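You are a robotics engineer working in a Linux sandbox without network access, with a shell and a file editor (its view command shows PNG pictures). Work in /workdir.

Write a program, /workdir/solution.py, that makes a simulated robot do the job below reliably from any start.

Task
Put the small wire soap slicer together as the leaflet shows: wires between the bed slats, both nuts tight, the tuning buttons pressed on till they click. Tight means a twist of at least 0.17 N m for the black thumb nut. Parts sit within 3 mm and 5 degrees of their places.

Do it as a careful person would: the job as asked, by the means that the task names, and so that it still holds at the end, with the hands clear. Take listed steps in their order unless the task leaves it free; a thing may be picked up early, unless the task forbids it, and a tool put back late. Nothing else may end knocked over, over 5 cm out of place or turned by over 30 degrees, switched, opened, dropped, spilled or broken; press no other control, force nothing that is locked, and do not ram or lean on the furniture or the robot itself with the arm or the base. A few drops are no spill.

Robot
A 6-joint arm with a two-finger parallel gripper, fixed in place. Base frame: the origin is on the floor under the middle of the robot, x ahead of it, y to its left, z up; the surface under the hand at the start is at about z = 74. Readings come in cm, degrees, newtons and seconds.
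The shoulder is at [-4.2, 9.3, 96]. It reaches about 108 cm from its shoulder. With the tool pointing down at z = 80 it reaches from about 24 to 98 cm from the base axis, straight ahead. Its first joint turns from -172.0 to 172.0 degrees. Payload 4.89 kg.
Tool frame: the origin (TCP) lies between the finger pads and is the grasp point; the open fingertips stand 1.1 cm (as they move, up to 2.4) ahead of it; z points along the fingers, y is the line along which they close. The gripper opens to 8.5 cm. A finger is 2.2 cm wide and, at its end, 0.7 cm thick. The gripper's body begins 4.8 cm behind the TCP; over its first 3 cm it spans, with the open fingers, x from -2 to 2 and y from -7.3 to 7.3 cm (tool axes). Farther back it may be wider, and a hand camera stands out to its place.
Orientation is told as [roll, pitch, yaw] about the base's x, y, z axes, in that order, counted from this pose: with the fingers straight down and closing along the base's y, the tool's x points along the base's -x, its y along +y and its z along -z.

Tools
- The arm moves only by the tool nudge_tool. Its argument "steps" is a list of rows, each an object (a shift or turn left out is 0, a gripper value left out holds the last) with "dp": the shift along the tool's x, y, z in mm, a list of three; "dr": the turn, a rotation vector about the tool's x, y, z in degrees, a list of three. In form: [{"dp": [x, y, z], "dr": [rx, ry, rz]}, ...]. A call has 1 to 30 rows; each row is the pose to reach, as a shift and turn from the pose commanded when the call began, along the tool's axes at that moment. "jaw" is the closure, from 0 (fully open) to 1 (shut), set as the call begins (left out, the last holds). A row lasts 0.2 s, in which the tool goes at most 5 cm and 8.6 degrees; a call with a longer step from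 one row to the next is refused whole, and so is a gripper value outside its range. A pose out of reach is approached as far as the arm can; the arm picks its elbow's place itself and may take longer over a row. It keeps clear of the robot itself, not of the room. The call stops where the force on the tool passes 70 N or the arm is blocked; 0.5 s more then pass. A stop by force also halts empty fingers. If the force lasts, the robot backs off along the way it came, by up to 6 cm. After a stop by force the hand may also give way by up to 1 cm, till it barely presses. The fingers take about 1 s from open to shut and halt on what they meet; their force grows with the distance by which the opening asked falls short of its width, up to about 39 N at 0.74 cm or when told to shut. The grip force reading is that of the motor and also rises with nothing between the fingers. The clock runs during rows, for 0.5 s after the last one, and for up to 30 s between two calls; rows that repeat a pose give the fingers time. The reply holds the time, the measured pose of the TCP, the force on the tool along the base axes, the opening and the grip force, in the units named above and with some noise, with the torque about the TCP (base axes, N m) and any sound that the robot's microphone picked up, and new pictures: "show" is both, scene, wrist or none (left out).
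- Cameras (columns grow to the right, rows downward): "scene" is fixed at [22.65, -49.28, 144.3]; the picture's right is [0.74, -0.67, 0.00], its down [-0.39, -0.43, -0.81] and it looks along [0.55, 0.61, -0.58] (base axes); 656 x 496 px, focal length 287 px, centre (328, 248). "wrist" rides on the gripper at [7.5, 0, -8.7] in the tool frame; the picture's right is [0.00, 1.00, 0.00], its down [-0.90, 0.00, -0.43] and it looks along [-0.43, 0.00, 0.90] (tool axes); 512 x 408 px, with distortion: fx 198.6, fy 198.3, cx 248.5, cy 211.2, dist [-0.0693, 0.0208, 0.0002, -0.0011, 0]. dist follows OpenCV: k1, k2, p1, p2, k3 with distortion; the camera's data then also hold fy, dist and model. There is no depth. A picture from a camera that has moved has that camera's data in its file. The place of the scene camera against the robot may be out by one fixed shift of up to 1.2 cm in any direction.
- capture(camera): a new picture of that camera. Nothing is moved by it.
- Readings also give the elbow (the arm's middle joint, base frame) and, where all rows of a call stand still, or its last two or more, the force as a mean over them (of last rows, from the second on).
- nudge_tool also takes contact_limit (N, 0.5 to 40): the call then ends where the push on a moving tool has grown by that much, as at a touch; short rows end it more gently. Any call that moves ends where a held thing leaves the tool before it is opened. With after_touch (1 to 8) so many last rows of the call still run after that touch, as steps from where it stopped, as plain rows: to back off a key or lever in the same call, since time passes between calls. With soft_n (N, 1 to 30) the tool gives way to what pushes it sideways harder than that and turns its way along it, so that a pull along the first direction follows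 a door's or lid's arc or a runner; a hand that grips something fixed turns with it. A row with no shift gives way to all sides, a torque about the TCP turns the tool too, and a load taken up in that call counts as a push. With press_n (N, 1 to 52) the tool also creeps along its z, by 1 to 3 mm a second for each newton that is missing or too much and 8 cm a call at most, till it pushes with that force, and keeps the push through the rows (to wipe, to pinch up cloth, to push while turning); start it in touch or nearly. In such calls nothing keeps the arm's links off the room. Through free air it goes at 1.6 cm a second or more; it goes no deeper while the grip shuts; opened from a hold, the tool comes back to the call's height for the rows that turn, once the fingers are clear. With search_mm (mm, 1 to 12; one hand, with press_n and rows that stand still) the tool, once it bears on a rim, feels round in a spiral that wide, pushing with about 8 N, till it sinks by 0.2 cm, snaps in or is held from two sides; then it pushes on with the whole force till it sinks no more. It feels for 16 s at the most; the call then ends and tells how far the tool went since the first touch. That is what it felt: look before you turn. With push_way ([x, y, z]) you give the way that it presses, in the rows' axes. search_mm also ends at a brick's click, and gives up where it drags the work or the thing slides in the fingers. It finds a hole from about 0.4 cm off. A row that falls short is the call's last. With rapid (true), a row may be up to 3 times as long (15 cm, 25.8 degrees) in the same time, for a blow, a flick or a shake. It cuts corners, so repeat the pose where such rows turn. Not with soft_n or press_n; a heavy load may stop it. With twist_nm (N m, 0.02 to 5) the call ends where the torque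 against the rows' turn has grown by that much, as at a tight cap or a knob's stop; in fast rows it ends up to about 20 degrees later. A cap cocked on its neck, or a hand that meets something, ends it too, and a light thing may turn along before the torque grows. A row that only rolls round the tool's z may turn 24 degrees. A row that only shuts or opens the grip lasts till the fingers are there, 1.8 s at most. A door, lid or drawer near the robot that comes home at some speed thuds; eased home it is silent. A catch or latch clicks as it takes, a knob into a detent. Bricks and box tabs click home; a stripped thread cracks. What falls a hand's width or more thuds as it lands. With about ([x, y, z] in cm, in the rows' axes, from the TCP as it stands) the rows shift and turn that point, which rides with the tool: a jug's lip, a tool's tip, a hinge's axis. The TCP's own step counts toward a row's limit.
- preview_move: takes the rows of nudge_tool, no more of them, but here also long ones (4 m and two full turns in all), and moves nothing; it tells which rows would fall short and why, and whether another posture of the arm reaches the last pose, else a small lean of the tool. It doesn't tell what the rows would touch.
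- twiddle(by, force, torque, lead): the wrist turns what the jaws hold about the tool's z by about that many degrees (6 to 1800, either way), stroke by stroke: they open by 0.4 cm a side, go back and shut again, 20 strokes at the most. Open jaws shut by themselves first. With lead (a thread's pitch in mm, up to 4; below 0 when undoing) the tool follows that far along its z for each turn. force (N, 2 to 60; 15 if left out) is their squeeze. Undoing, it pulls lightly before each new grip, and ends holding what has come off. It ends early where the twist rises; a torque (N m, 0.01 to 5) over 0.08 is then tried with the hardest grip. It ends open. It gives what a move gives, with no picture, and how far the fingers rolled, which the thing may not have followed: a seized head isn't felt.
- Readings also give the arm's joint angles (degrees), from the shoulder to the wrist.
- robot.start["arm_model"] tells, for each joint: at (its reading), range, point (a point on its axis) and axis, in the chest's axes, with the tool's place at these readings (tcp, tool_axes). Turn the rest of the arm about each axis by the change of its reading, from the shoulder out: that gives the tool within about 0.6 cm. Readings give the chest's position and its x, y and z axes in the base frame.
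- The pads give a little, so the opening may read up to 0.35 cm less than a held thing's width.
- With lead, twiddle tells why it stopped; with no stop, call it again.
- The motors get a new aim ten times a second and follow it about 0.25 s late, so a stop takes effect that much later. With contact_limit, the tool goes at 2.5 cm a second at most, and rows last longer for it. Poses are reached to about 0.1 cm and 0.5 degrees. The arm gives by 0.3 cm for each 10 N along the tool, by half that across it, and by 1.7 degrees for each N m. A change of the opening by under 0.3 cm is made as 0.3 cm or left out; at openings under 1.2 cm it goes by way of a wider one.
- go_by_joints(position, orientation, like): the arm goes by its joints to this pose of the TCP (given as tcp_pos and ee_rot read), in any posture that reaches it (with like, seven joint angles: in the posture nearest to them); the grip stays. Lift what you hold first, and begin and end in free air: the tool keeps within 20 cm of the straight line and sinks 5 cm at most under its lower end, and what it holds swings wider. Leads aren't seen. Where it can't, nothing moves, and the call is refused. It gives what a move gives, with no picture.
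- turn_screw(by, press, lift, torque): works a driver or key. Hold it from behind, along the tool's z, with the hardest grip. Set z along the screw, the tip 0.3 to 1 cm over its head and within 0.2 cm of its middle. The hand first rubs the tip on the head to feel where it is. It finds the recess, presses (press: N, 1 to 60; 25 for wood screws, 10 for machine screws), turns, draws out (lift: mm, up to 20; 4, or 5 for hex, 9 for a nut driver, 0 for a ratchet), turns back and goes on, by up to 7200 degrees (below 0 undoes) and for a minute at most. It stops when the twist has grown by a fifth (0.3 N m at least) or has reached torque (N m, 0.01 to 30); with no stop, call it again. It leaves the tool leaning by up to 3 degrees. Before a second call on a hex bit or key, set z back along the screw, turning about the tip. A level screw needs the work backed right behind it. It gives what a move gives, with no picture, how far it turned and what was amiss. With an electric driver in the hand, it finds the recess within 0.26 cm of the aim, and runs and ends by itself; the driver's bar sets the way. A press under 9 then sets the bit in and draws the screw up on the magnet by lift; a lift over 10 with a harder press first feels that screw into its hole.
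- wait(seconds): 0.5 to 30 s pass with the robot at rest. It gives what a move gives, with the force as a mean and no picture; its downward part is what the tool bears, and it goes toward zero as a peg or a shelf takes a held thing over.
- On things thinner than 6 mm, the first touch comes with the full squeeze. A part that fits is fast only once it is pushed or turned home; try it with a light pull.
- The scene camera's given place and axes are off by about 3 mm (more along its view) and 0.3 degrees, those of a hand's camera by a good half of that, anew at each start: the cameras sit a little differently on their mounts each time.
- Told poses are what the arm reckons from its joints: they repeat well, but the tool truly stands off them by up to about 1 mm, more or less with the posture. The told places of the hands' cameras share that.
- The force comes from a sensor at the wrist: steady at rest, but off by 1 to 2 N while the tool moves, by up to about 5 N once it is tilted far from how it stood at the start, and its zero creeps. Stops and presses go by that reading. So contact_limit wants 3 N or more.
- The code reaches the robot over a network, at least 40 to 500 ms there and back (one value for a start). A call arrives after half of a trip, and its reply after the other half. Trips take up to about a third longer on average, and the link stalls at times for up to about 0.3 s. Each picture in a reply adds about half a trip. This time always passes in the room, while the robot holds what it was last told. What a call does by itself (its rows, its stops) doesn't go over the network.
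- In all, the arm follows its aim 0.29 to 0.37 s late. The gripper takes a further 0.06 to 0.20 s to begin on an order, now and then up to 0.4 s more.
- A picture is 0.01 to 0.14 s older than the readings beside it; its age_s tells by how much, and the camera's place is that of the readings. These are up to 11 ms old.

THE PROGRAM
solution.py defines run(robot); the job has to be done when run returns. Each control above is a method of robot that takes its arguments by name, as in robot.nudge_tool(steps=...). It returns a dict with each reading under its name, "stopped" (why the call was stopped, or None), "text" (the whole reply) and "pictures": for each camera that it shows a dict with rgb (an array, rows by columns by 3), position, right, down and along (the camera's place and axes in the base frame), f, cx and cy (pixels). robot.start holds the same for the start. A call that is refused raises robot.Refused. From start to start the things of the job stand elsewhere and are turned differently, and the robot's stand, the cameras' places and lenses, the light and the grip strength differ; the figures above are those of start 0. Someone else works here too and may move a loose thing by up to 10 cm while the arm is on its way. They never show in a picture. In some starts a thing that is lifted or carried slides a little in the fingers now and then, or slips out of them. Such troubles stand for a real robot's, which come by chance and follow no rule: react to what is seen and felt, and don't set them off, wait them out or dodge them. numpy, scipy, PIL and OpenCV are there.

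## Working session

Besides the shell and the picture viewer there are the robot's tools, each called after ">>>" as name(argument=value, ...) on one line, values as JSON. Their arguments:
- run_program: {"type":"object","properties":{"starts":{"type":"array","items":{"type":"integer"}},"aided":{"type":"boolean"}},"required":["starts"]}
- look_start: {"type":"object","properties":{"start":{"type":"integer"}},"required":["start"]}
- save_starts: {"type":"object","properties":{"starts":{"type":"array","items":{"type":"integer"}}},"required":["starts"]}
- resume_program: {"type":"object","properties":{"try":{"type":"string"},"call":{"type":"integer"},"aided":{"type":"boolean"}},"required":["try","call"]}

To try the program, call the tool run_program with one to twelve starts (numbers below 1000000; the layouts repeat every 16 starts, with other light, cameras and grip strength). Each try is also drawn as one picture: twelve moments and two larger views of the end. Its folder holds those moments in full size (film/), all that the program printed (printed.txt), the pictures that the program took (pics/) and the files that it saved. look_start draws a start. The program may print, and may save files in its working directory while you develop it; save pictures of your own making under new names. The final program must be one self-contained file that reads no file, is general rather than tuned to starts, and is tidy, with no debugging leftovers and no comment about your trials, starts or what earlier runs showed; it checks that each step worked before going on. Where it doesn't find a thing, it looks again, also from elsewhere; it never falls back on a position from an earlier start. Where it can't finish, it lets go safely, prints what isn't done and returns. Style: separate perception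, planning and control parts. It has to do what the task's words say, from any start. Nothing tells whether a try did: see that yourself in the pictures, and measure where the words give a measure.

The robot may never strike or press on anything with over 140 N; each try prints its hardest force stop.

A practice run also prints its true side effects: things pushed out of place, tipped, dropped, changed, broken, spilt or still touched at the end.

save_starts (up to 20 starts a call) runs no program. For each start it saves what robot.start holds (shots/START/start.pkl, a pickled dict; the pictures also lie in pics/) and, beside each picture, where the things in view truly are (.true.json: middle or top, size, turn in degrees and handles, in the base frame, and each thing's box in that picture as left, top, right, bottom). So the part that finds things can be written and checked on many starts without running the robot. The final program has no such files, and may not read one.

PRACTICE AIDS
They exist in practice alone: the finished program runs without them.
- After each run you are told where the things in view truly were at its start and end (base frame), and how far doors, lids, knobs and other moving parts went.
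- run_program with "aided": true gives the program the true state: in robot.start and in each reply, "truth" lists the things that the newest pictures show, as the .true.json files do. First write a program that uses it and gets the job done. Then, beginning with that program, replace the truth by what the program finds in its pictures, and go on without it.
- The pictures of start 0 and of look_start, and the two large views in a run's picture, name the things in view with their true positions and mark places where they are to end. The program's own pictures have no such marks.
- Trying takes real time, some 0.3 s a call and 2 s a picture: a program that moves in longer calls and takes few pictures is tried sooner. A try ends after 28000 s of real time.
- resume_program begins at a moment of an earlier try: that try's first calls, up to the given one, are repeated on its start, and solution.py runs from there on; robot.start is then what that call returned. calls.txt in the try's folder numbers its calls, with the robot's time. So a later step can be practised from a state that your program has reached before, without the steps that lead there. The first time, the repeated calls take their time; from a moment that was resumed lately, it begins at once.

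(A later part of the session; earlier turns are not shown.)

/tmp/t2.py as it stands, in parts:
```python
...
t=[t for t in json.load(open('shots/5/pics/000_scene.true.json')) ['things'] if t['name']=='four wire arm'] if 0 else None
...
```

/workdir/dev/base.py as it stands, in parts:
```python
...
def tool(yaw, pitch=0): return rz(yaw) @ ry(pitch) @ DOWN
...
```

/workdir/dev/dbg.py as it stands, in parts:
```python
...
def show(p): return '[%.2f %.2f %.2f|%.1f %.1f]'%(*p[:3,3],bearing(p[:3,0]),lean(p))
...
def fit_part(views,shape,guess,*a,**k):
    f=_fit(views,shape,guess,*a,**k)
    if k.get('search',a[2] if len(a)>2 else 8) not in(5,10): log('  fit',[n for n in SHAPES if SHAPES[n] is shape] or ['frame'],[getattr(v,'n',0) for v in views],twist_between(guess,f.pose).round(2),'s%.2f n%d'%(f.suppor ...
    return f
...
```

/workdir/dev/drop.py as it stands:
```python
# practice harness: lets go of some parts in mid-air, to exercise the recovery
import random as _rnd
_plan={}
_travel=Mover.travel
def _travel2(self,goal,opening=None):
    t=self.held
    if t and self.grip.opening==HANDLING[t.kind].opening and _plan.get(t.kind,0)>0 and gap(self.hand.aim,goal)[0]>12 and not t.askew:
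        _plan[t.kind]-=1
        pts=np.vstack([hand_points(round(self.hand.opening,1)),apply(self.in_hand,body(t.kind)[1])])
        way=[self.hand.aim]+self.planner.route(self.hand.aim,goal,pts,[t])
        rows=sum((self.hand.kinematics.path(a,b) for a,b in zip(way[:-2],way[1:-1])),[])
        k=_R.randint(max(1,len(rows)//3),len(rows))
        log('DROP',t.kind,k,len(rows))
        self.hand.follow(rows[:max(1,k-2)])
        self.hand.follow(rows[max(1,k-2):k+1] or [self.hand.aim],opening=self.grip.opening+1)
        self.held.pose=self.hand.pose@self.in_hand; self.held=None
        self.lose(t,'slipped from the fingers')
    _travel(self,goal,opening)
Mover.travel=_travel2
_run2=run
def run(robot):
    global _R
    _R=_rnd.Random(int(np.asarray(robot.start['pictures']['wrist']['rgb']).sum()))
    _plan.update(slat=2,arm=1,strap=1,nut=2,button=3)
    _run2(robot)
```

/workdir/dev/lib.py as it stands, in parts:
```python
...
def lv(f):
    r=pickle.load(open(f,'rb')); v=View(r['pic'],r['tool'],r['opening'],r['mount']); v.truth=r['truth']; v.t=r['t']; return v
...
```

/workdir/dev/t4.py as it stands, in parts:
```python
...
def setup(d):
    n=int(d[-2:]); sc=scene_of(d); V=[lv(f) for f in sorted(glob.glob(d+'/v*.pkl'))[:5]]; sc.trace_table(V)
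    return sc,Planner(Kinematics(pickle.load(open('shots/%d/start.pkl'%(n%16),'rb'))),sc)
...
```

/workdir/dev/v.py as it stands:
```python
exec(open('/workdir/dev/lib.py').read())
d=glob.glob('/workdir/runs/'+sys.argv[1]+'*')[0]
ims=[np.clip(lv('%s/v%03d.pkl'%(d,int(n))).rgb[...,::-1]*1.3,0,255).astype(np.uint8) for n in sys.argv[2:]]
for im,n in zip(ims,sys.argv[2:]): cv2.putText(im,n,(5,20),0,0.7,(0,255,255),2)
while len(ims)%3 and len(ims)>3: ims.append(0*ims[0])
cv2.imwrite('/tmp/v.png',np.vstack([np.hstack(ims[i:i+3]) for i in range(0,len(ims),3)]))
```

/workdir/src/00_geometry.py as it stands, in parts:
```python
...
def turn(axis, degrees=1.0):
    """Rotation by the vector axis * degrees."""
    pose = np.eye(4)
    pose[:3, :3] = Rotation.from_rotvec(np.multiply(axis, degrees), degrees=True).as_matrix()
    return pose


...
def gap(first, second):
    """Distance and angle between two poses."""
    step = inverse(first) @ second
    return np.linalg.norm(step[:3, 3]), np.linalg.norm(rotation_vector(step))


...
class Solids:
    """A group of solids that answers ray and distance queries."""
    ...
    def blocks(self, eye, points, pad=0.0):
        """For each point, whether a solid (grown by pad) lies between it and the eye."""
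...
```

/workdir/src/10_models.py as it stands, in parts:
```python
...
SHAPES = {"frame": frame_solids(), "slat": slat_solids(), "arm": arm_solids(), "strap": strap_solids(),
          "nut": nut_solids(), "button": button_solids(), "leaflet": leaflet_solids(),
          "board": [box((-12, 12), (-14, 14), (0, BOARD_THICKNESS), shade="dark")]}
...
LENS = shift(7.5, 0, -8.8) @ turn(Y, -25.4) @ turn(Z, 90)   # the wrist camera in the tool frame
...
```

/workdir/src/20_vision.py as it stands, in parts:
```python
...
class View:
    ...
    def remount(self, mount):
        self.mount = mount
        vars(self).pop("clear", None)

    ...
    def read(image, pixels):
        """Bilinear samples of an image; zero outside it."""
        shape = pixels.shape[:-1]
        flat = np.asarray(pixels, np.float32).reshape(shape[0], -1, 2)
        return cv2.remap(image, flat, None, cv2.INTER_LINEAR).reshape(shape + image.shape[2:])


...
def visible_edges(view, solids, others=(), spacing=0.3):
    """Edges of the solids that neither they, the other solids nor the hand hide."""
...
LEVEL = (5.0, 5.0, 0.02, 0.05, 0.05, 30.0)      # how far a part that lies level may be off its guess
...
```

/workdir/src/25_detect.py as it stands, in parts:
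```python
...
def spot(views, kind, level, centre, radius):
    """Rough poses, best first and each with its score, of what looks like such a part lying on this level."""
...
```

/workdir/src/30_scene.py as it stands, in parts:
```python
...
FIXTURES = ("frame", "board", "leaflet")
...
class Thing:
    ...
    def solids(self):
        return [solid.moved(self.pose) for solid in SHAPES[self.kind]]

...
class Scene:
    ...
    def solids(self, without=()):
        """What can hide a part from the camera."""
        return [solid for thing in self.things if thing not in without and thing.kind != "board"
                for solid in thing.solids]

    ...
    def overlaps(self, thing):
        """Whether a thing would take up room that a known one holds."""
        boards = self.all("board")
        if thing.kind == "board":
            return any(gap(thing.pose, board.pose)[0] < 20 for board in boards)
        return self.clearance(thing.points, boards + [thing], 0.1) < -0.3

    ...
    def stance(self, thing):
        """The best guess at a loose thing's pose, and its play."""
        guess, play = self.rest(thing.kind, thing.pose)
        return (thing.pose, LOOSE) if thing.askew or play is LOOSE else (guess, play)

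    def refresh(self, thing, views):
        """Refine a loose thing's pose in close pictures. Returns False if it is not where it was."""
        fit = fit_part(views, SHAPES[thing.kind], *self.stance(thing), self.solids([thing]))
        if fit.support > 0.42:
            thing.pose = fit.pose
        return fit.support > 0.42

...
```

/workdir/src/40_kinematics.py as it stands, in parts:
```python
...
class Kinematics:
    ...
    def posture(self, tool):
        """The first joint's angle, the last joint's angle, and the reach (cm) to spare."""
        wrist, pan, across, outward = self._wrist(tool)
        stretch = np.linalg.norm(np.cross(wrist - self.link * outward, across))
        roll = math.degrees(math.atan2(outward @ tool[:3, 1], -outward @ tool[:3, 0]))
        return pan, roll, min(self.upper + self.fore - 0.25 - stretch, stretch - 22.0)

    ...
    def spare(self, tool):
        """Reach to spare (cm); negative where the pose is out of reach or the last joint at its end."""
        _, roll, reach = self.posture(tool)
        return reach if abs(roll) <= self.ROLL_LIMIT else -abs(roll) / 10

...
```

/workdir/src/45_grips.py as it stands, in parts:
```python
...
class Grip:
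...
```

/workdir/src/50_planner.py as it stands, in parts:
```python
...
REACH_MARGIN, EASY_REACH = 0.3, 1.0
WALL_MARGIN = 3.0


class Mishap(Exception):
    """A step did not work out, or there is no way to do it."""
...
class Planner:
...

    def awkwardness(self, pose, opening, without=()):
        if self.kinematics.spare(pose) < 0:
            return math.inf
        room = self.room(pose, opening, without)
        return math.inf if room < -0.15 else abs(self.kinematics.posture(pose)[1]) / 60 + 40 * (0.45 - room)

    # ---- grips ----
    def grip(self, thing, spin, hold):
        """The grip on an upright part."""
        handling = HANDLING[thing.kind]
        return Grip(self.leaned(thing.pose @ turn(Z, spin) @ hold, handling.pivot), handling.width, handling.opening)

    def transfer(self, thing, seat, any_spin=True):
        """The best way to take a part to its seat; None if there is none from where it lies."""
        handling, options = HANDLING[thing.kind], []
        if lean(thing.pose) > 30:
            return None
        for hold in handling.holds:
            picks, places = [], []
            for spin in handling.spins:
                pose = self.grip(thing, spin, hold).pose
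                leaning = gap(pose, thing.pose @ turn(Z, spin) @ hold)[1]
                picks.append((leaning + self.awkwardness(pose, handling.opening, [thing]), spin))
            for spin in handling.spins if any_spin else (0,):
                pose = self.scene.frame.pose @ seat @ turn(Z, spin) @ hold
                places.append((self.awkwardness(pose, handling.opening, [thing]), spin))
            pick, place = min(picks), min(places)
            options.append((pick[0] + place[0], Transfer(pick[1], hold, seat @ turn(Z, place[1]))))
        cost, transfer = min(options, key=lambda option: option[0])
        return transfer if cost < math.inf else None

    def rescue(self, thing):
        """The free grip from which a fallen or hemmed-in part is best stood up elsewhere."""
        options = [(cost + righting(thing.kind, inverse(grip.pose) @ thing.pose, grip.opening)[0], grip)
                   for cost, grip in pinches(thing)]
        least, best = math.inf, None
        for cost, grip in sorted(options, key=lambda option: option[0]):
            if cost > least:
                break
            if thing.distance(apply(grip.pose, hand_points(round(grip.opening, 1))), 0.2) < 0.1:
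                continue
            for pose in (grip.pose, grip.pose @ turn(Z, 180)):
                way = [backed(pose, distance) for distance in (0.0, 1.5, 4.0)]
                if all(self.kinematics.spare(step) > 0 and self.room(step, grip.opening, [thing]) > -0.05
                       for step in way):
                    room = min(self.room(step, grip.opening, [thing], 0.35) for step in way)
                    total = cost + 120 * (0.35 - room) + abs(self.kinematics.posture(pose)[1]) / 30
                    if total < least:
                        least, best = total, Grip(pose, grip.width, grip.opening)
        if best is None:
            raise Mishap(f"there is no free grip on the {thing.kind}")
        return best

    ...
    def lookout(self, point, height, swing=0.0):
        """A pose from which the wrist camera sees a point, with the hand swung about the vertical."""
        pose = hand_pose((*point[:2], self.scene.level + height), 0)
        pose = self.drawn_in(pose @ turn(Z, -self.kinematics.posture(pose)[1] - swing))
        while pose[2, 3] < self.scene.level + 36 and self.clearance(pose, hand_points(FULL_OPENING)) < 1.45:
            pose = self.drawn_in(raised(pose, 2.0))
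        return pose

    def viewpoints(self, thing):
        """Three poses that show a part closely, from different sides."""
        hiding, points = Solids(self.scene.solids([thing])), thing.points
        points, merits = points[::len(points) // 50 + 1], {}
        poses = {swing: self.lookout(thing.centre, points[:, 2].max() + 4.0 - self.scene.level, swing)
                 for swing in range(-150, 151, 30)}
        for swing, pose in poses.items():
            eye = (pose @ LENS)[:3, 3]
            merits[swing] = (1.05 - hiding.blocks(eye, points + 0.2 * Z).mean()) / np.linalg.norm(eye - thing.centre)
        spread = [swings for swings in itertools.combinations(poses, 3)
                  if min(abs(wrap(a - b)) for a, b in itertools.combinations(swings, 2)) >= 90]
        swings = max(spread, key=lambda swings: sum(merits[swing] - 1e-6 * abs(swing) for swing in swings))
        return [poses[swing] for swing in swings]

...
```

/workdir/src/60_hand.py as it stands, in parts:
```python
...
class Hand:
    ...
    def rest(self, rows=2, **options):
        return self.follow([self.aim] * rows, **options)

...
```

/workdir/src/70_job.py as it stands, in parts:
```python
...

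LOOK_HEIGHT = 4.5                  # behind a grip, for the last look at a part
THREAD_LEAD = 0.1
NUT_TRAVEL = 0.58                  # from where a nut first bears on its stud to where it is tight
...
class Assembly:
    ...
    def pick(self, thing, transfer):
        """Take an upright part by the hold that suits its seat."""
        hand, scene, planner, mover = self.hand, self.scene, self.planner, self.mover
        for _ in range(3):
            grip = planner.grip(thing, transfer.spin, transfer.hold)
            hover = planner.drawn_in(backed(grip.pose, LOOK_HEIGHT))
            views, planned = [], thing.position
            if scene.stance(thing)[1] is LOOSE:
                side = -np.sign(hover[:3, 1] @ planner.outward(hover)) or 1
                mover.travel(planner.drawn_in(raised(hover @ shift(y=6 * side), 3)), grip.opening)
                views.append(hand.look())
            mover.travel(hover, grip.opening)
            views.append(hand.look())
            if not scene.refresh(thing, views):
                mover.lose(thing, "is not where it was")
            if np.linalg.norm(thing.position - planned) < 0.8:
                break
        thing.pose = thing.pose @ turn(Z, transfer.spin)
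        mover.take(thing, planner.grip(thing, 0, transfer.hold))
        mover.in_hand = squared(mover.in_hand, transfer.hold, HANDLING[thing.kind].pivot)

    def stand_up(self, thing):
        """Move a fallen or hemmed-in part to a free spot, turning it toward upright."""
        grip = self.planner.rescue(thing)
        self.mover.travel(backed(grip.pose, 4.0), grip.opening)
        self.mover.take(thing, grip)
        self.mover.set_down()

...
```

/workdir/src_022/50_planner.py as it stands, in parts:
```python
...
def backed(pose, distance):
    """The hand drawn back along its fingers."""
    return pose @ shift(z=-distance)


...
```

View /tmp/v.png

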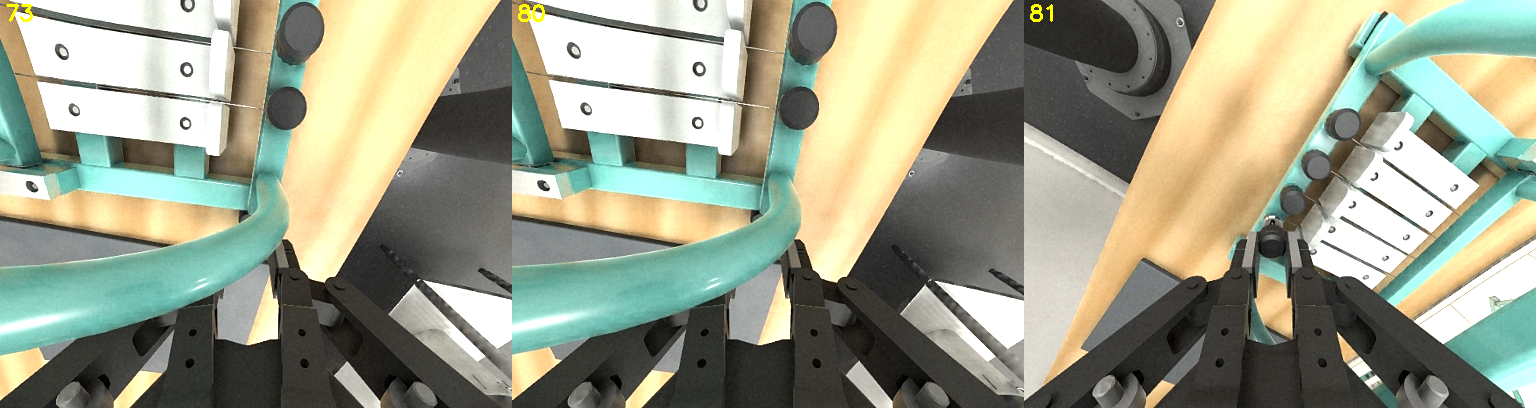

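```bash
cd /workdir && python - <<'E'
s=open('/workdir/src/50_planner.py').read()
s=s.replace('''    def awkwardness(self, pose, opening, without=()):
        if self.kinematics.spare(pose) < 0:
            return math.inf
        room = self.room(pose, opening, without)
        return math.inf if room < -0.15 else abs(self.kinematics.posture(pose)[1]) / 60 + 40 * (0.45 - room)
''','''    def awkwardness(self, pose, opening, without=(), approach=(0.0,)):
        """A cost for the last joint's turn and for lack of room, at a pose and these distances behind it."""
        room = 0.45 if self.kinematics.spare(pose) >= 0 else -math.inf
        for distance in approach:
            if room > -0.1:
                room = min(room, self.room(backed(pose, distance), opening, without))
        return abs(self.kinematics.posture(pose)[1]) / 60 + 40 * (0.45 - room) if room > -0.1 else math.inf

    def hidden(self, thing, pose):
        """The share of a part that other things hide from the camera, with the hand at this pose."""
        points = thing.points
        points = points[::len(points) // 50 + 1] + 0.2 * Z
        return Solids(self.scene.solids([thing])).blocks((pose @ LENS)[:3, 3], points).mean()
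''')
s=s.replace('''                leaning = gap(pose, thing.pose @ turn(Z, spin) @ hold)[1]
                picks.append((leaning + self.awkwardness(pose, handling.opening, [thing]), spin))
''','''                cost = gap(pose, thing.pose @ turn(Z, spin) @ hold)[1]
                cost += 6 * self.hidden(thing, backed(pose, LOOK_HEIGHT))
                picks.append((cost + self.awkwardness(pose, handling.opening, [thing], APPROACH), spin))
''')
a=s.index("            for pose in (grip.pose, grip.pose @ turn(Z, 180)):"); b=s.index("        if best is None:")
s=s[:a]+'''            for pose in (grip.pose, grip.pose @ turn(Z, 180)):
                total = cost + 2 * self.awkwardness(pose, grip.opening, [thing], APPROACH)
                if total < least and self.kinematics.spare(backed(pose, LOOK_HEIGHT)) > 0:
                    least, best = total, Grip(pose, grip.width, grip.opening)
'''+s[b:]
a=s.index('''        hiding, points = Solids(self.scene.solids([thing])), thing.points'''); b=s.index("        spread = [swings")
s=s[:a]+'''        height = thing.points[:, 2].max() + 4.0 - self.scene.level
        poses = {swing: self.lookout(thing.centre, height, swing) for swing in range(-150, 151, 30)}
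        merits = {swing: (1.05 - self.hidden(thing, pose)) / math.dist((pose @ LENS)[:3, 3], thing.centre)
                  for swing, pose in poses.items()}
'''+s[b:]
s=s.replace("WALL_MARGIN = 3.0\n","WALL_MARGIN = 3.0\nLOOK_HEIGHT = 4.5              # behind a grip, for the last look at a part\nAPPROACH = (0.0, 1.1, 2.2, 3.3, LOOK_HEIGHT)\n")
open('/workdir/src/50_planner.py','w').write(s)
s=open('/workdir/src/70_job.py').read()
s=s.replace("LOOK_HEIGHT = 4.5                  # behind a grip, for the last look at a part\n","")
s=s.replace("backed(grip.pose, 4.0)","backed(grip.pose, LOOK_HEIGHT)")
open('/workdir/src/70_job.py','w').write(s)
s=open('/workdir/src/30_scene.py').read()
s=s.replace('''        """Refine a loose thing's pose in close pictures. Returns False if it is not where it was."""
        fit = fit_part(views, SHAPES[thing.kind], *self.stance(thing), self.solids([thing]))
        if fit.support > 0.42:
''','''        """Refine a loose thing's pose in close pictures, unless it is hidden. Returns False if it has gone."""
        guess, play = self.stance(thing)
        others = self.solids([thing])
        if sum(len(visible_edges(view, thing.solids, others).points) for view in views) < 16:
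            return True
        fit = fit_part(views, SHAPES[thing.kind], guess, play, others)
        if fit.support > 0.42:
''')
open('/workdir/src/30_scene.py','w').write(s)
E
python dev/t4.py | tail -14 | cut -c1-150;  grep -h "fit \['\(nut\|button\|strap\)'\]" -B0 runs/025*/log.txt | grep -o "\['[a-z]*'\] \[[0-9]*\].* n[0-9]*" | awk '{print $1,$NF}' | sort | uniq -c | sort -k2,2 -k3.2n | awk '{printf "%s%s×%s ",$2,$3,$1}' | sed "s/\['//g; s/'\]//g"; python dev/build.py dev/dbg.py dev/drop.py
```

```text
button lean 91 -> pick tilt 30 w1.78 room 0.44 mid in hand [ 0.5  0.  -0.1] | end tilt 30 part lean 91 drop 0.00 moved 5 1.2s 0.1s
slat lean 0 -> pick tilt 0 w0.68 room 0.45 mid in hand [ 0.   5.2 -0.5] | end tilt 0 part lean 0 drop -0.00 moved 0 0.1s 0.1s
slat lean 90 -> pick tilt 40 w0.68 room 0.43 mid in hand [ 0.77  5.2  -0.06] | end tilt 40 part lean 10 drop 0.00 moved 1 0.1s 0.1s
slat lean 90 -> pick tilt 40 w0.68 room 0.43 mid in hand [-0.77  5.2  -0.06] | end tilt 40 part lean 10 drop 0.00 moved 1 0.1s 0.1s
slat lean 165 -> pick tilt 10 w2.60 room 0.45 mid in hand [ 1.12 -0.    0.66] | end tilt 0 part lean 175 drop 0.00 moved 1 0.2s 0.1s
strap lean 0 -> pick tilt 0 w6.98 room 0.42 mid in hand [-0.   0.  -0.7] | end tilt 0 part lean 0 drop 0.01 moved 0 0.0s 0.1s
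strap lean 90 -> pick tilt 40 w6.98 room 0.45 mid in hand [-0.  -0.  -0.1] | end tilt 40 part lean 10 drop 0.03 moved 1 0.1s 0.1s
nut lean 0 -> pick tilt 0 w2.44 room 0.45 mid in hand [-0.    0.   -0.45] | end tilt 0 part lean 0 drop 0.00 moved 0 0.4s 0.1s
nut lean 38 -> pick tilt 20 w2.44 room 0.45 mid in hand [ 0.08 -0.   -0.46] | end tilt 18 part lean 0 drop 0.00 moved 0 0.1s 0.1s
nut lean 90 -> pick tilt 40 w2.44 room 0.45 mid in hand [ 0.19 -0.   -0.24] | end tilt 40 part lean 10 drop 0.00 moved 1 0.1s 0.1s
nut lean 180 -> pick tilt 40 w2.44 room 0.45 mid in hand [-0.34 -0.   -0.29] | end tilt 40 part lean 100 drop 0.00 moved 1 0.7s 0.1s
button lean 0 -> pick tilt 0 w1.78 room 0.45 mid in hand [-0.   0.  -0.7] | end tilt 0 part lean 0 drop 0.00 moved 0 0.4s 0.1s
button lean 90 -> pick tilt 40 w1.78 room 0.45 mid in hand [ 0.   0.  -0.1] | end tilt 40 part lean 10 drop 0.00 moved 1 0.1s 0.1s
button lean 180 -> pick tilt 40 w1.78 room 0.45 mid in hand [-0.5 -0.  -0.4] | end tilt 30 part lean 110 drop 0.06 moved 1 0.3s 0.1s
buttonn0×1 buttonn1×1 buttonn15×1 buttonn27×1 buttonn5×1 buttonn6×1 buttonn11×2 buttonn12×2 buttonn13×9 buttonn38×16 buttonn14×17 nutn63×1 nutn39×2 nutn40×2 nutn42×2 nutn65×8 nutn41×10 strapn83×1 strapn100×2 strapn60×2 strapn71×2 strapn77×2 strapn82×2 strapn92×2 strapn93×2 strapn96×2 strapn80×3 strapn88×3 strapn59×6 
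```

>>> run_program(starts=[64,67,75,78])

```text
start 64: the program ran to its end; ended at 2136 s after 630 calls; force stops 0; side effects: none; picture: runs/026_start64/film.png
truly, at the start (base frame, cm): slicer frame middle [52.0, 44.7, 76.8], turned 162.0 degrees; four wire arm middle [32.3, 69.2, 81.0], turned -38.0 degrees; bed slat middle [71.7, 34.0, 76.7], turned -45.0 degrees; bed slat middle [75.0, 30.7, 76.7], turned -45.0 degrees; bed slat middle [78.3, 27.4, 76.7], turned -45.0 degrees; bed slat middle [81.6, 24.1, 76.7], turned -45.0 degrees; bed slat middle [85.0, 20.8, 76.7], turned -45.0 degrees; bearing strap middle [82.8, 5.7, 74.4], turned -122.0 degrees; bearing strap middle [59.7, 13.2, 74.4], turned -135.0 degrees; tuning button middle [17.0, 63.1, 75.5], turned -38.0 degrees; tuning button middle [21.3, 59.7, 75.5], turned -38.0 degrees; tuning button middle [25.6, 56.3, 75.5], turned -38.0 degrees; tuning button middle [29.9, 52.9, 75.5], turned -38.0 degrees; black thumb nut middle [61.9, 23.1, 75.5], turned -45.0 degrees; black thumb nut middle [74.0, 11.0, 75.5], turned -45.0 degrees; slicer arm board middle [29.9, 66.2, 74.4], turned -38.0 degrees
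truly, at the end (base frame, cm): slicer frame middle [52.0, 44.8, 76.8], turned 162.0 degrees; four wire arm middle [52.6, 46.4, 82.8], turned 161.0 degrees; bed slat middle [57.9, 44.3, 78.1], turned 162.0 degrees; bed slat middle [55.1, 45.2, 78.1], turned 161.0 degrees; bed slat middle [52.4, 46.1, 78.1], turned 162.0 degrees; bed slat middle [49.7, 46.9, 78.1], turned 161.0 degrees; bed slat middle [47.0, 47.9, 78.1], turned 162.0 degrees; bearing strap middle [39.8, 41.2, 78.4], turned -18.0 degrees; bearing strap middle [59.5, 34.6, 78.4], turned 161.0 degrees; tuning button middle [17.0, 63.1, 75.5], turned -38.0 degrees; tuning button middle [21.3, 59.7, 75.5], turned -38.0 degrees; tuning button middle [25.6, 56.3, 75.5], turned -38.0 degrees; tuning button middle [64.2, 61.2, 74.9], turned -81.0 degrees; black thumb nut middle [58.7, 32.1, 79.6], turned -156.0 degrees; black thumb nut middle [39.0, 38.6, 79.6], turned 31.0 degrees; slicer arm board middle [29.9, 66.2, 74.4], turned -38.0 degrees
Trying again: the slat slipped from the fingers.
Trying again: the slat was not between the fingers.
Trying again: the slat is not where it was.
Trying again: the slat slipped from the fingers.
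Trying again: the arm slipped from the fingers.
Trying again: the strap slipped from the fingers.
Trying again: the nut is not where it was.
Trying again: the nut slipped from the fingers.
Trying again: the nut slipped from the fingers.
Trying again: the button slipped from the fingers.
Trying again: there is no free grip on the button.
Trying again: there is no free grip on the button.
Trying again: there is no free grip on the button.
Trying again: there is no free grip on the button.
Trying again: there is no free grip on the button.
Trying again: there is no free grip on the button.
Trying again: there is no free grip on the button.
Trying again: there is no free grip on the button.
Trying again: there is no free grip on the button.
Giving up: the button could not be put in place.
Not done: 4 of 4 button seats are empty.

start 67: the program ran to its end; ended at 359 s after 136 calls; force stops 0; side effects: none; picture: runs/026_start67/film.png
truly, at the start (base frame, cm): slicer frame middle [55.2, 62.8, 76.8], turned 51.0 degrees; four wire arm middle [32.5, 85.7, 81.0], turned -49.0 degrees; bed slat middle [75.2, 52.5, 76.7], turned 99.0 degrees; bed slat middle [79.6, 47.3, 76.7], turned -47.0 degrees; bed slat middle [82.9, 43.9, 76.7], turned -47.0 degrees; bed slat middle [86.1, 40.5, 76.7], turned -47.0 degrees; bed slat middle [89.3, 37.1, 76.7], turned -47.0 degrees; bearing strap middle [91.9, 22.6, 74.4], turned -27.0 degrees; bearing strap middle [67.9, 29.0, 75.2], turned -63.0 degrees; tuning button middle [15.1, 81.9, 75.5], turned -33.0 degrees; tuning button middle [19.9, 78.3, 75.5], turned -49.0 degrees; tuning button middle [23.6, 74.2, 75.5], turned -49.0 degrees; tuning button middle [27.2, 70.1, 75.5], turned -49.0 degrees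; black thumb nut middle [66.4, 40.0, 75.5], turned -47.0 degrees; black thumb nut middle [78.1, 27.7, 75.5], turned -47.0 degrees
truly, at the end (base frame, cm): slicer frame middle [55.2, 62.6, 76.8], turned 53.0 degrees; four wire arm middle [32.5, 85.7, 81.0], turned -49.0 degrees; bed slat middle [69.8, 53.3, 75.6], turned 112.0 degrees; bed slat middle [52.9, 57.3, 78.1], turned 53.0 degrees; bed slat middle [82.9, 43.9, 76.7], turned -47.0 degrees; bed slat middle [86.1, 40.5, 76.7], turned -47.0 degrees; bed slat middle [89.3, 37.1, 76.7], turned -47.0 degrees; bearing strap middle [91.9, 22.6, 74.4], turned -27.0 degrees; bearing strap middle [67.9, 29.0, 75.2], turned -63.0 degrees; tuning button middle [15.1, 81.9, 75.5], turned -33.0 degrees; tuning button middle [19.9, 78.3, 75.5], turned -49.0 degrees; tuning button middle [23.6, 74.2, 75.5], turned -49.0 degrees; tuning button middle [27.2, 70.1, 75.5], turned -49.0 degrees; black thumb nut middle [66.4, 40.0, 75.5], turned -47.0 degrees; black thumb nut middle [78.1, 27.7, 75.5], turned -47.0 degrees; slicer parts board middle [78.0, 39.4, 74.4], turned -47.0 degrees
Trying again: the slat slipped from the fingers.
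Trying again: the slat slipped from the fingers.
Trying again: the slat was not between the fingers.
Trying again: there is no free grip on the slat.
Trying again: the slat is not where it was.
Trying again: there is no free grip on the slat.
Trying again: there is no free grip on the slat.
Trying again: there is no free grip on the slat.
Trying again: there is no free grip on the slat.
Trying again: there is no free grip on the slat.
Trying again: there is no free grip on the slat.
Trying again: there is no free grip on the slat.
Trying again: there is no free grip on the slat.
Trying again: there is no free grip on the slat.
Trying again: there is no free grip on the slat.
Giving up: the slat could not be put in place.
Not done: 4 of 5 slat seats are empty; 1 of 1 arm seats are empty; 2 of 2 strap seats are empty; 2 of 2 nut seats are empty; 4 of 4 button seats are empty.

start 75: the program ran to its end; ended at 1038 s after 314 calls; force stops 0; side effects: none; picture: runs/026_start75/film.png
truly, at the start (base frame, cm): slicer frame middle [55.8, 44.1, 76.8], turned -46.0 degrees; four wire arm middle [37.7, 67.7, 81.0], turned -37.0 degrees; bed slat middle [75.2, 37.6, 76.7], turned -45.0 degrees; bed slat middle [78.5, 34.3, 76.7], turned -45.0 degrees; bed slat middle [81.8, 30.9, 76.7], turned -45.0 degrees; bed slat middle [85.2, 27.6, 76.7], turned -45.0 degrees; bed slat middle [88.5, 24.3, 76.7], turned -45.0 degrees; bearing strap middle [89.4, 13.3, 74.4], turned 44.0 degrees; bearing strap middle [60.0, 20.9, 75.0], turned 104.0 degrees; tuning button middle [22.6, 61.2, 75.5], turned -37.0 degrees; tuning button middle [25.7, 59.4, 75.5], turned -161.0 degrees; tuning button middle [31.4, 54.6, 75.5], turned -37.0 degrees; tuning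 button middle [35.8, 51.3, 75.5], turned -37.0 degrees; black thumb nut middle [64.6, 25.7, 75.5], turned 148.0 degrees; black thumb nut middle [77.5, 14.6, 75.5], turned -45.0 degrees
truly, at the end (base frame, cm): slicer frame middle [55.8, 44.1, 76.8], turned -46.0 degrees; four wire arm middle [37.7, 67.7, 81.0], turned -37.0 degrees; bed slat middle [76.4, 34.4, 76.1], turned -103.0 degrees; bed slat middle [78.5, 34.3, 76.7], turned -45.0 degrees; bed slat middle [81.8, 30.9, 76.7], turned -45.0 degrees; bed slat middle [85.2, 27.6, 76.7], turned -45.0 degrees; bed slat middle [88.5, 24.3, 76.7], turned -45.0 degrees; bearing strap middle [89.4, 13.3, 74.4], turned 44.0 degrees; bearing strap middle [60.0, 20.9, 75.0], turned 104.0 degrees; tuning button middle [22.6, 61.2, 75.5], turned -37.0 degrees; tuning button middle [25.7, 59.4, 75.5], turned -161.0 degrees; tuning button middle [31.4, 54.6, 75.5], turned -37.0 degrees; tuning button middle [35.8, 51.3, 75.5], turned -37.0 degrees; black thumb nut middle [64.6, 25.7, 75.5], turned 148.0 degrees; black thumb nut middle [77.5, 14.6, 75.5], turned -45.0 degrees; slicer parts board middle [77.1, 26.2, 74.4], turned -45.0 degrees
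Trying again: the slat slipped from the fingers.
Trying again: the slat was not between the fingers.
Trying again: the slat was not between the fingers.
Trying again: the slat was not between the fingers.
Trying again: the slat was not between the fingers.
Trying again: the slat was not between the fingers.
Trying again: the slat was not between the fingers.
Trying again: the slat was not between the fingers.
Trying again: the slat was not between the fingers.
Trying again: the slat was not between the fingers.
Giving up: the slat could not be put in place.
Not done: 5 of 5 slat seats are empty; 1 of 1 arm seats are empty; 2 of 2 strap seats are empty; 2 of 2 nut seats are empty; 4 of 4 button seats are empty.

start 78: the program ran to its end; ended at 1076 s after 382 calls; force stops 0; side effects: none; picture: runs/026_start78/film.png
truly, at the start (base frame, cm): slicer frame middle [56.1, 69.1, 76.8], turned 41.0 degrees; four wire arm middle [36.7, 91.8, 81.0], turned -30.0 degrees; bed slat middle [75.2, 58.8, 76.7], turned -45.0 degrees; bed slat middle [78.5, 55.5, 76.7], turned -45.0 degrees; bed slat middle [81.8, 52.2, 76.7], turned -45.0 degrees; bed slat middle [85.2, 48.9, 76.7], turned -45.0 degrees; bed slat middle [88.5, 45.5, 76.7], turned -45.0 degrees; bearing strap middle [53.8, 47.4, 74.4], turned -90.0 degrees; bearing strap middle [83.7, 30.2, 74.4], turned -8.0 degrees; tuning button middle [22.4, 83.6, 75.5], turned -30.0 degrees; tuning button middle [27.2, 80.8, 75.5], turned -30.0 degrees; tuning button middle [31.2, 80.6, 75.5], turned 7.0 degrees; tuning button middle [38.7, 75.5, 75.5], turned -135.0 degrees; black thumb nut middle [63.5, 47.8, 75.5], turned -179.0 degrees; black thumb nut middle [77.5, 35.8, 75.5], turned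 -45.0 degrees
truly, at the end (base frame, cm): slicer frame middle [53.6, 65.7, 76.8], turned 65.0 degrees; four wire arm middle [36.8, 91.6, 81.0], turned -33.0 degrees; bed slat middle [52.5, 60.0, 78.1], turned 65.0 degrees; bed slat middle [53.6, 62.6, 78.1], turned 65.0 degrees; bed slat middle [54.9, 65.2, 78.1], turned 65.0 degrees; bed slat middle [56.0, 67.8, 78.1], turned 65.0 degrees; bed slat middle [57.2, 70.4, 78.1], turned 65.0 degrees; bearing strap middle [53.8, 47.4, 74.4], turned -90.0 degrees; tuning button middle [22.4, 83.6, 75.5], turned -30.0 degrees; tuning button middle [27.2, 80.8, 75.5], turned -30.0 degrees; tuning button middle [31.2, 80.6, 75.5], turned 7.0 degrees; tuning button middle [38.7, 75.5, 75.5], turned -135.0 degrees; black thumb nut middle [63.5, 47.8, 75.5], turned -179.0 degrees; slicer arm board middle [34.8, 88.5, 74.4], turned -30.0 degrees; soap slicer leaflet middle [77.8, 91.8, 87.3], turned -34.0 degrees
Trying again: the slat slipped from the fingers.
Trying again: the slat slipped from the fingers.
Trying again: the arm was not between the fingers.
Trying again: the arm was not between the fingers.
Trying again: the arm was not between the fingers.
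Trying again: the arm was not between the fingers.
Trying again: the arm was not between the fingers.
Trying again: the arm was not between the fingers.
Trying again: the arm was not between the fingers.
Trying again: the arm was not between the fingers.
Trying again: the arm was not between the fingers.
Trying again: the arm was not between the fingers.
Giving up: the arm could not be put in place.
Not done: 1 of 1 arm seats are empty; 2 of 2 strap seats are empty; 2 of 2 nut seats are empty; 4 of 4 button seats are empty.
```

```bash
cd /workdir && python dev/sum.py 026 | cut -c1-900; grep -m1 -n -B22 "arm was not between" runs/026_start78/log.txt | cut -c1-230
```

```text
026_start64 mount [ 0.02 -0.07 -0.03 -0.16 -0.02  0.19] missing [] 
 slat | DROP !the slat slipped from the fingers SEARCH resF73.85/0.0 resT75.68/90.1 STAND_UP SET_DOWN SEARCH resT74.08/18.5 STAND_UP !the slat was not between the fingers SEARCH resT74.35/15.9 !the slat is not where it was SEARCH resT75.23/90.7 STAND_UP SET_DOWN SEARCH resT73.85/0.0 DROP heard: thud' !the slat slipped from the fingers SEARCH resF74.81/0.9 resT76.48/90.3 STAND_UP SET_DOWN SEARCH resT73.84/0.0 -0.0(1,-3) | -0.04(5,0) | -0.03(0,0) | -0.04(2,2) | -0.02(1,5) 
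 arm | DROP !the arm slipped from the fingers SEARCH resT77.32/16.9 0.02(-5,1) 
 strap | DROP !the strap slipped from the fingers SEARCH resT74.66/0.0 -0.04(0,0) | -0.02(-7,-2) 
 nut | !the nut is not where it was SEARCH resT74.68/0.0 0.39(-4,4) T0.27 | DROP !the nut slipped from the fingers SEARCH resT74.66/0.0 DROP !the nut slipped from the fingers SEARCH resT73.86/0.0 0.55(4,4) T0.27 
 button | DROP heard: thud' !the button slipped from the fingers SEARCH resT75.65/68.6 STAND_UP !there is no free grip on the button STAND_UP !there is no free grip on the button STAND_UP !there is no free grip on the button STAND_UP !there is no free grip on the button STAND_UP !there is no free grip on the button STAND_UP !there is no free grip on the button STAND_UP !there is no free grip on the button STAND_UP !there is no free grip on the button STAND_UP !there is no free grip on the button
026_start67 mount [-0.09  0.02  0.03 -0.12 -0.08  0.24] missing [] 
 slat | DRAW_FRAME_NEARER DROP !the slat slipped from the fingers SEARCH resT74.65/5.7 DROP !the slat slipped from the fingers SEARCH resT74.61/4.7 !the slat was not between the fingers SEARCH resT74.31/19.2 STAND_UP !there is no free grip on the slat !the slat is not where it was SEARCH resT75.02/0.0 0.06(-5,-2) | STAND_UP !there is no free grip on the slat STAND_UP !there is no free grip on the slat STAND_UP !there is no free grip on the slat STAND_UP !there is no free grip on the slat STAND_UP !there is no free grip on the slat STAND_UP !there is no free grip on the slat STAND_UP !there is no free grip on the slat STAND_UP !there is no free grip on the slat STAND_UP !there is no free grip on the slat STAND_UP !there is no free grip on the slat
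026_start75 mount [-0.03 -0.16 -0.05  0.    0.05  0.03] missing [] 
 slat | DROP !the slat slipped from the fingers SEARCH resT74.04/5.0 !the slat was not between the fingers SEARCH resF73.72/0.0 resF73.72/0.0 resF74.34/1.6 resF73.73/0.0 resT73.90/20.2 !the slat was not between the fingers SEARCH resF73.73/0.0 resT75.08/15.8 !the slat was not between the fingers SEARCH resF75.73/7.3 resF74.30/1.1 resF77.55/90.2 !the slat was not between the fingers SEARCH resT74.56/0.0 !the slat was not between the fingers SEARCH resT74.56/0.0 !the slat was not between the fingers SEARCH resT74.54/0.0 !the slat was not between the fingers SEARCH resT74.54/0.0 !the slat was not between the fingers SEARCH resT74.56/0.0 !the slat was not between the fingers
026_start78 mount [ 0.21 -0.02 -0.07 -0.04  0.07 -0.28] missing ['arm'] 
 slat | DRAW_FRAME_NEARER DROP !the slat slipped from the fingers SEARCH resT73.87/0.0 0.04(5,-4) | DROP !the slat slipped from the fingers SEARCH resF73.86/0.0 resT73.87/0.0 0.04(-2,2) | 0.05(2,-2) | 0.05(-4,1) | 0.04(1,2) 
 arm | SEARCH resT74.68/0.0 !the arm was not between the fingers SEARCH resT74.68/0.0 !the arm was not between the fingers SEARCH resT74.68/0.0 !the arm was not between the fingers SEARCH resT74.68/0.0 !the arm was not between the fingers SEARCH resT74.67/0.0 !the arm was not between the fingers SEARCH resT74.68/0.0 !the arm was not between the fingers SEARCH resT74.68/0.0 !the arm was not between the fingers SEARCH resT74.68/0.0 !the arm was not between the fingers SEARCH resT74.67/0.0 !the arm was not between the fingers SEARCH resT74.68/0.0 !the arm was not between the fingers
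349-    #170 472s nudge1 {'show': 'wrist'} z17.09 F[ 0.3  0.3 -0.2] Tz-0.03 w8.53 g0 
350-    #171 476s nudge15 {'jaw': 0.0} z17.09 F[ 0.3 -0.1 -0.1] Tz-0.03 w8.53 g0 
351-    #172 477s nudge1 {'show': 'wrist'} z17.09 F[ 0.4  0.  -0. ] Tz-0.03 w8.53 g0 
352-    #173 482s nudge21 {'jaw': 0.0} z17.09 F[0.5 0.3 0.4] Tz-0.02 w8.53 g0 
353-    #174 484s nudge6 {'jaw': 0.0} z17.10 F[ 0.6  0.6 -0.3] Tz-0.03 w8.53 g0 
354-    #175 485s nudge1 {'show': 'wrist'} z17.11 F[ 0.4  0.5 -0.5] Tz-0.03 w8.53 g0 
355-> resolve arm[36.71 91.91 74.68|-30.1 0.1]
356-> best_fit arm
357-< best_fit 0.94 [36.69 91.90 74.68|-30.0 0.0]
358-< resolve True [36.69 91.90 74.68|-30.0 0.0] False
359-< search [36.69 91.90 74.68|-30.0 0.0]
360-> mount arm[36.69 91.90 74.68|-30.0 0.0] [0.00 -1.70 2.60|0.0 0.0]
361-> pick arm[36.69 91.90 74.68|-30.0 0.0]
362-    #176 495s nudge21 {'jaw': 0.53} z17.35 F[ 0.2 -0.9 -0.3] Tz0.00 w4.03 g0 
363-    #177 498s nudge11 {'jaw': 0.53} z17.37 F[ 0.4 -0.5 -0.3] Tz0.01 w4.03 g0 
364-    #178 499s nudge1 {'show': 'wrist'} z17.37 F[ 0.3 -0.4 -0.4] Tz0.00 w4.03 g0 
365-  fit ['arm'] [58] [ 0.01  0.04  0.01  0.01 -0.02 -0.04] s0.87 n441 [36.72 91.93 74.67|-30.1 0.0]
366-    #179 501s nudge3  z14.94 F[ 0.3 -0.5 -0.2] Tz0.01 w4.03 g0 
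367-    #180 502s nudge5 {'contact_limit': 6} z13.05 F[-0.1 -0.1  0. ] Tz-0.02 w4.03 g0 
368-    #181 504s nudge3 {'jaw': 1.0} z13.07 F[0.4 1.  0.2] Tz0.02 w1.89 g42 
369-    #182 506s nudge3 {'jaw': 0.53} z12.99 F[ 0.4 -0.1  0. ] Tz0.00 w3.99 g0 
370-    #183 508s nudge4  z17.40 F[ 0.  -0.2 -0.2] Tz-0.02 w3.99 g0 
371:! pick Mishap('the arm was not between the fingers')
```

```bash
cd /workdir && grep -A14 "^> pick arm" runs/022_start46/log.txt | cut -c1-160; grep -A22 "^mount" runs/026_start78/log.txt | cut -c1-120 | grep -v "slat\|nut\|button"; grep "^< standing" runs/026_start78/log.txt | head -6 | cut -c1-300; grep -h -A7 "^> pick arm" runs/02[23]*/log.txt | grep "jaw': 1.0" | cut -c1-100
```

```text
> pick arm[36.86 91.72 74.92|-30.1 0.0] [0.00 -1.70 2.60|0.0 0.0]
    #98 242s nudge18 {'jaw': 0.53} z17.66 F[ 0.8 -0.5 -0.6] Tz0.07 w4.00 g0 
    #99 243s nudge1 {'show': 'wrist'} z17.66 F[ 0.8 -0.3 -0.6] Tz0.07 w4.00 g0 
  fit ['arm'] [29] [ 0.02  0.05  0.02  0.01 -0.04  0.07] s0.88 n435 [36.90 91.76 74.88|-30.1 0.0]
    #100 244s nudge3  z15.18 F[ 0.6  0.3 -0.1] Tz0.05 w4.00 g0 
    #101 246s nudge5 {'contact_limit': 6} z13.24 F[ 0.7 -0.4 -0.2] Tz0.08 w4.00 g0 
    #102 248s nudge3 {'jaw': 1.0} z13.26 F[1.2 0.8 0.2] Tz0.09 w1.88 g29 
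    #103 250s nudge3  z15.51 F[ 0.4 -0.2 -5.4] Tz0.03 w1.60 g28 
> lower_onto [0.00 -1.70 2.60|0.0 0.0]
    #104 255s nudge19  z18.45 F[ 0.1  0.  -4.1] Tz0.03 w1.60 g29 
    #105 256s nudge1 {'show': 'wrist'} z18.47 F[ 0.3  0.  -4.1] Tz0.02 w1.60 g29 
  fit ['arm'] [30] [-0.06 -0.14 -0.1  -0.19 -0.16 -0.02] s0.89 n396 [55.35 64.39 79.96|62.2 0.4]
  fit ['frame'] [30] [ 0.14 -0.06  0.    0.    0.    0.04] s0.87 n121 [53.86 65.40 74.07|62.4 0.0]
    #106 257s go_by  z18.24 F[ 0.6 -0.3 -4.8] Tz0.01 w1.60 g29 
    #107 260s nudge15 {'contact_limit': 5} z16.10 F[ 0.6 -0.7 -4.5] Tz0.04 w1.60 g29 ["stopped in row 12: the force on the tool changed by as much as was asked;
mount [ 0.21 -0.02 -0.07 -0.04  0.07 -0.28] missing ['arm']
    frame [56.10 69.19 73.86|40.9 0.1]
    board [77.16 47.56 73.86|135.0 0.1]
    leaflet [78.11 92.52 73.86|-34.1 0.0]
    board [34.83 88.65 73.87|150.0 0.1]
    strap [53.75 47.51 73.85|90.5 0.0]
    strap [83.70 30.34 73.86|171.5 0.0]
table -44.64423198887556 [[-72.5, 54.4], [67.0, 137.3]]
> draw_frame_nearer
    #17 60s nudge23 {'jaw': 0.55} z7.29 F[ 0.3 -0.1  0.1] Tz-0.01 w3.80 g0 
    #18 61s nudge1 {'show': 'wrist'} z7.31 F[0.5 0.1 0.2] Tz-0.01 w3.80 g0 
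< standing ['frame[56.32 68.98 73.89|40.6 0.0]']
< standing ['leaflet[78.41 91.91 74.01|-34.5 0.0]', 'leaflet[22.91 87.04 74.00|-45.2 0.0]', 'arm[37.30 92.46 74.02|149.6 0.0]']
< standing ['board[77.16 47.56 73.86|135.0 0.1]', 'leaflet[78.11 92.52 73.86|-34.1 0.0]', 'board[34.83 88.65 73.87|150.0 0.1]', 'leaflet[22.57 87.10 73.86|-45.0 0.0]', 'board[41.01 99.38 73.87|150.0 0.0]', 'board[37.32 92.99 73.87|150.1 0.0]']
< standing ['slat[88.46 45.63 74.68|-44.9 0.0]', 'slat[85.14 48.97 74.68|-45.1 0.0]', 'slat[75.17 58.93 74.69|-45.0 0.0]', 'slat[81.82 52.29 74.67|-45.0 0.0]', 'slat[78.50 55.63 74.69|-45.0 0.0]', 'slat[86.40 77.23 73.87|-124.2 0.0]']
< standing ['button[22.42 83.66 74.66|0.0 0.0]', 'button[38.73 75.59 74.66|0.0 0.0]', 'nut[77.48 35.89 74.66|-0.0 0.0]', 'button[27.18 80.89 74.66|0.0 0.0]', 'button[31.25 80.60 74.66|0.0 0.0]', 'nut[63.48 47.91 74.66|0.0 0.0]', 'strap[53.75 47.51 73.85|90.5 0.0]', 'strap[83.70 30.34 73.86|171.5 0.0
< standing ['slat[67.28 59.96 73.85|-30.2 0.0]']
    #97 246s nudge3 {'jaw': 1.0} z12.81 F[ 0.2 -0.   0.4] Tz-0.05 w1.56 g31 
    #110 274s nudge3 {'jaw': 1.0} z13.13 F[ 0.6 -0.2  1. ] Tz-0.01 w1.57 g23 
    #102 248s nudge3 {'jaw': 1.0} z13.26 F[1.2 0.8 0.2] Tz0.09 w1.88 g29 
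    #96 254s nudge3 {'jaw': 1.0} z13.37 F[-0.7 -0.9  0.9] Tz-0.01 w1.60 g27 
    #98 214s nudge3 {'jaw': 1.0} z13.12 F[ 0.1 -0.3  0.7] Tz0.02 w1.56 g24 
    #90 191s nudge3 {'jaw': 1.0} z13.66 F[-0.3  0.   0.2] Tz-0.04 w1.59 g42 
    #88 208s nudge3 {'jaw': 1.0} z13.10 F[0.6 1.  0.3] Tz-0.01 w1.65 g21 ['stops so far: 1']
    #91 213s nudge3 {'jaw': 1.0} z13.05 F[-0.3  0.6  1.7] Tz0.04 w1.58 g37 
    #89 194s nudge3 {'jaw': 1.0} z13.05 F[0.5 0.4 0.3] Tz0.03 w1.56 g39 
    #89 201s nudge3 {'jaw': 1.0} z13.14 F[0.4 0.6 1.3] Tz-0.03 w1.57 g21 
    #96 236s nudge3 {'jaw': 1.0} z13.01 F[0.1 0.9 0.8] Tz0.03 w1.59 g24 
    #93 230s nudge3 {'jaw': 1.0} z12.97 F[0.9 0.5 0.6] Tz-0.04 w1.56 g44 
    #87 223s nudge3 {'jaw': 1.0} z12.82 F[0.4 0.1 0.8] Tz0.04 w1.55 g41 
    #97 226s nudge3 {'jaw': 1.0} z13.25 F[0.4 0.1 0.3] Tz0.01 w1.57 g42 
    #100 222s nudge3 {'jaw': 1.0} z13.17 F[-1.4 -0.3 -0.2] Tz0.07 w1.60 g33 
    #113 247s nudge3 {'jaw': 1.0} z13.15 F[-0.6 -0.3  0.2] Tz0.03 w1.57 g33 
```

```bash
cd /workdir && cat > dev/t5.py <<'E'
exec(open('/workdir/dev/t4.py').read().split("if __name__=='__main__':\n  sc,pl")[0])
d='runs/026_start78'; sc,pl=setup(d); V=[lv(f) for f in sorted(glob.glob(d+'/v*.pkl'))[:9]]
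for v in V: v.remount(V[-1].mount)
V=V[:5]; sc.things=[t for t in sc.things if t.kind in FIXTURES]
for pose,score in spot(V,'arm',sc.level+.8,V[2].tool[:3,3],60)[:5]:
    g,play=sc.rest('arm',pose); print(show(pose),score,play is LEVEL,sc.overlaps(Thing('arm',g)))
    for gg in (g,g@turn(Z,180)):
        f=fit_part(V,SHAPES['arm'],gg,play,sc.solids(),search=5); print('   ',show(f.pose),f.support,f.count)
E
python dev/t5.py; python dev/v.py 026_start78 1 2 3
```

```text
[49.250 67.900 74.660 | yaw -135.00 lean 0.00] 0.33697593212127686 True True
    [49.557 68.102 73.867 | yaw -134.65 lean 0.00] 0.1068497665180409 1392
    [49.505 68.078 73.863 | yaw 44.06 lean 0.01] 0.14519759315267958 1300
[50.750 76.900 74.660 | yaw -65.00 lean 0.00] 0.27425381541252136 True True
    [50.829 76.854 73.867 | yaw -63.40 lean 0.00] 0.1338283276037951 1448
    [50.832 76.845 73.862 | yaw 116.72 lean 0.01] 0.1535863729731932 1294
[47.250 88.900 74.660 | yaw 10.00 lean 0.00] 0.2608512043952942 True True
    [47.457 89.832 74.668 | yaw 6.39 lean 0.01] 0.1683529819423077 1471
    [47.692 89.455 74.668 | yaw -175.56 lean 0.01] 0.21590139331923458 1267
[52.750 70.900 74.660 | yaw -140.00 lean 0.00] 0.2600677013397217 True True
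    [53.675 71.717 73.862 | yaw -138.67 lean 0.01] 0.08744298787762364 1349
    [51.805 70.158 73.888 | yaw 41.14 lean 0.01] 0.1458855043005443 1252
[69.750 65.400 74.660 | yaw 45.00 lean 0.00] 0.25706177949905396 True True
    [69.331 65.845 73.855 | yaw 41.93 lean 0.01] 0.11308947856591468 1546
    [68.744 65.949 73.852 | yaw -135.74 lean 0.00] 0.09253658333594443 1471
```

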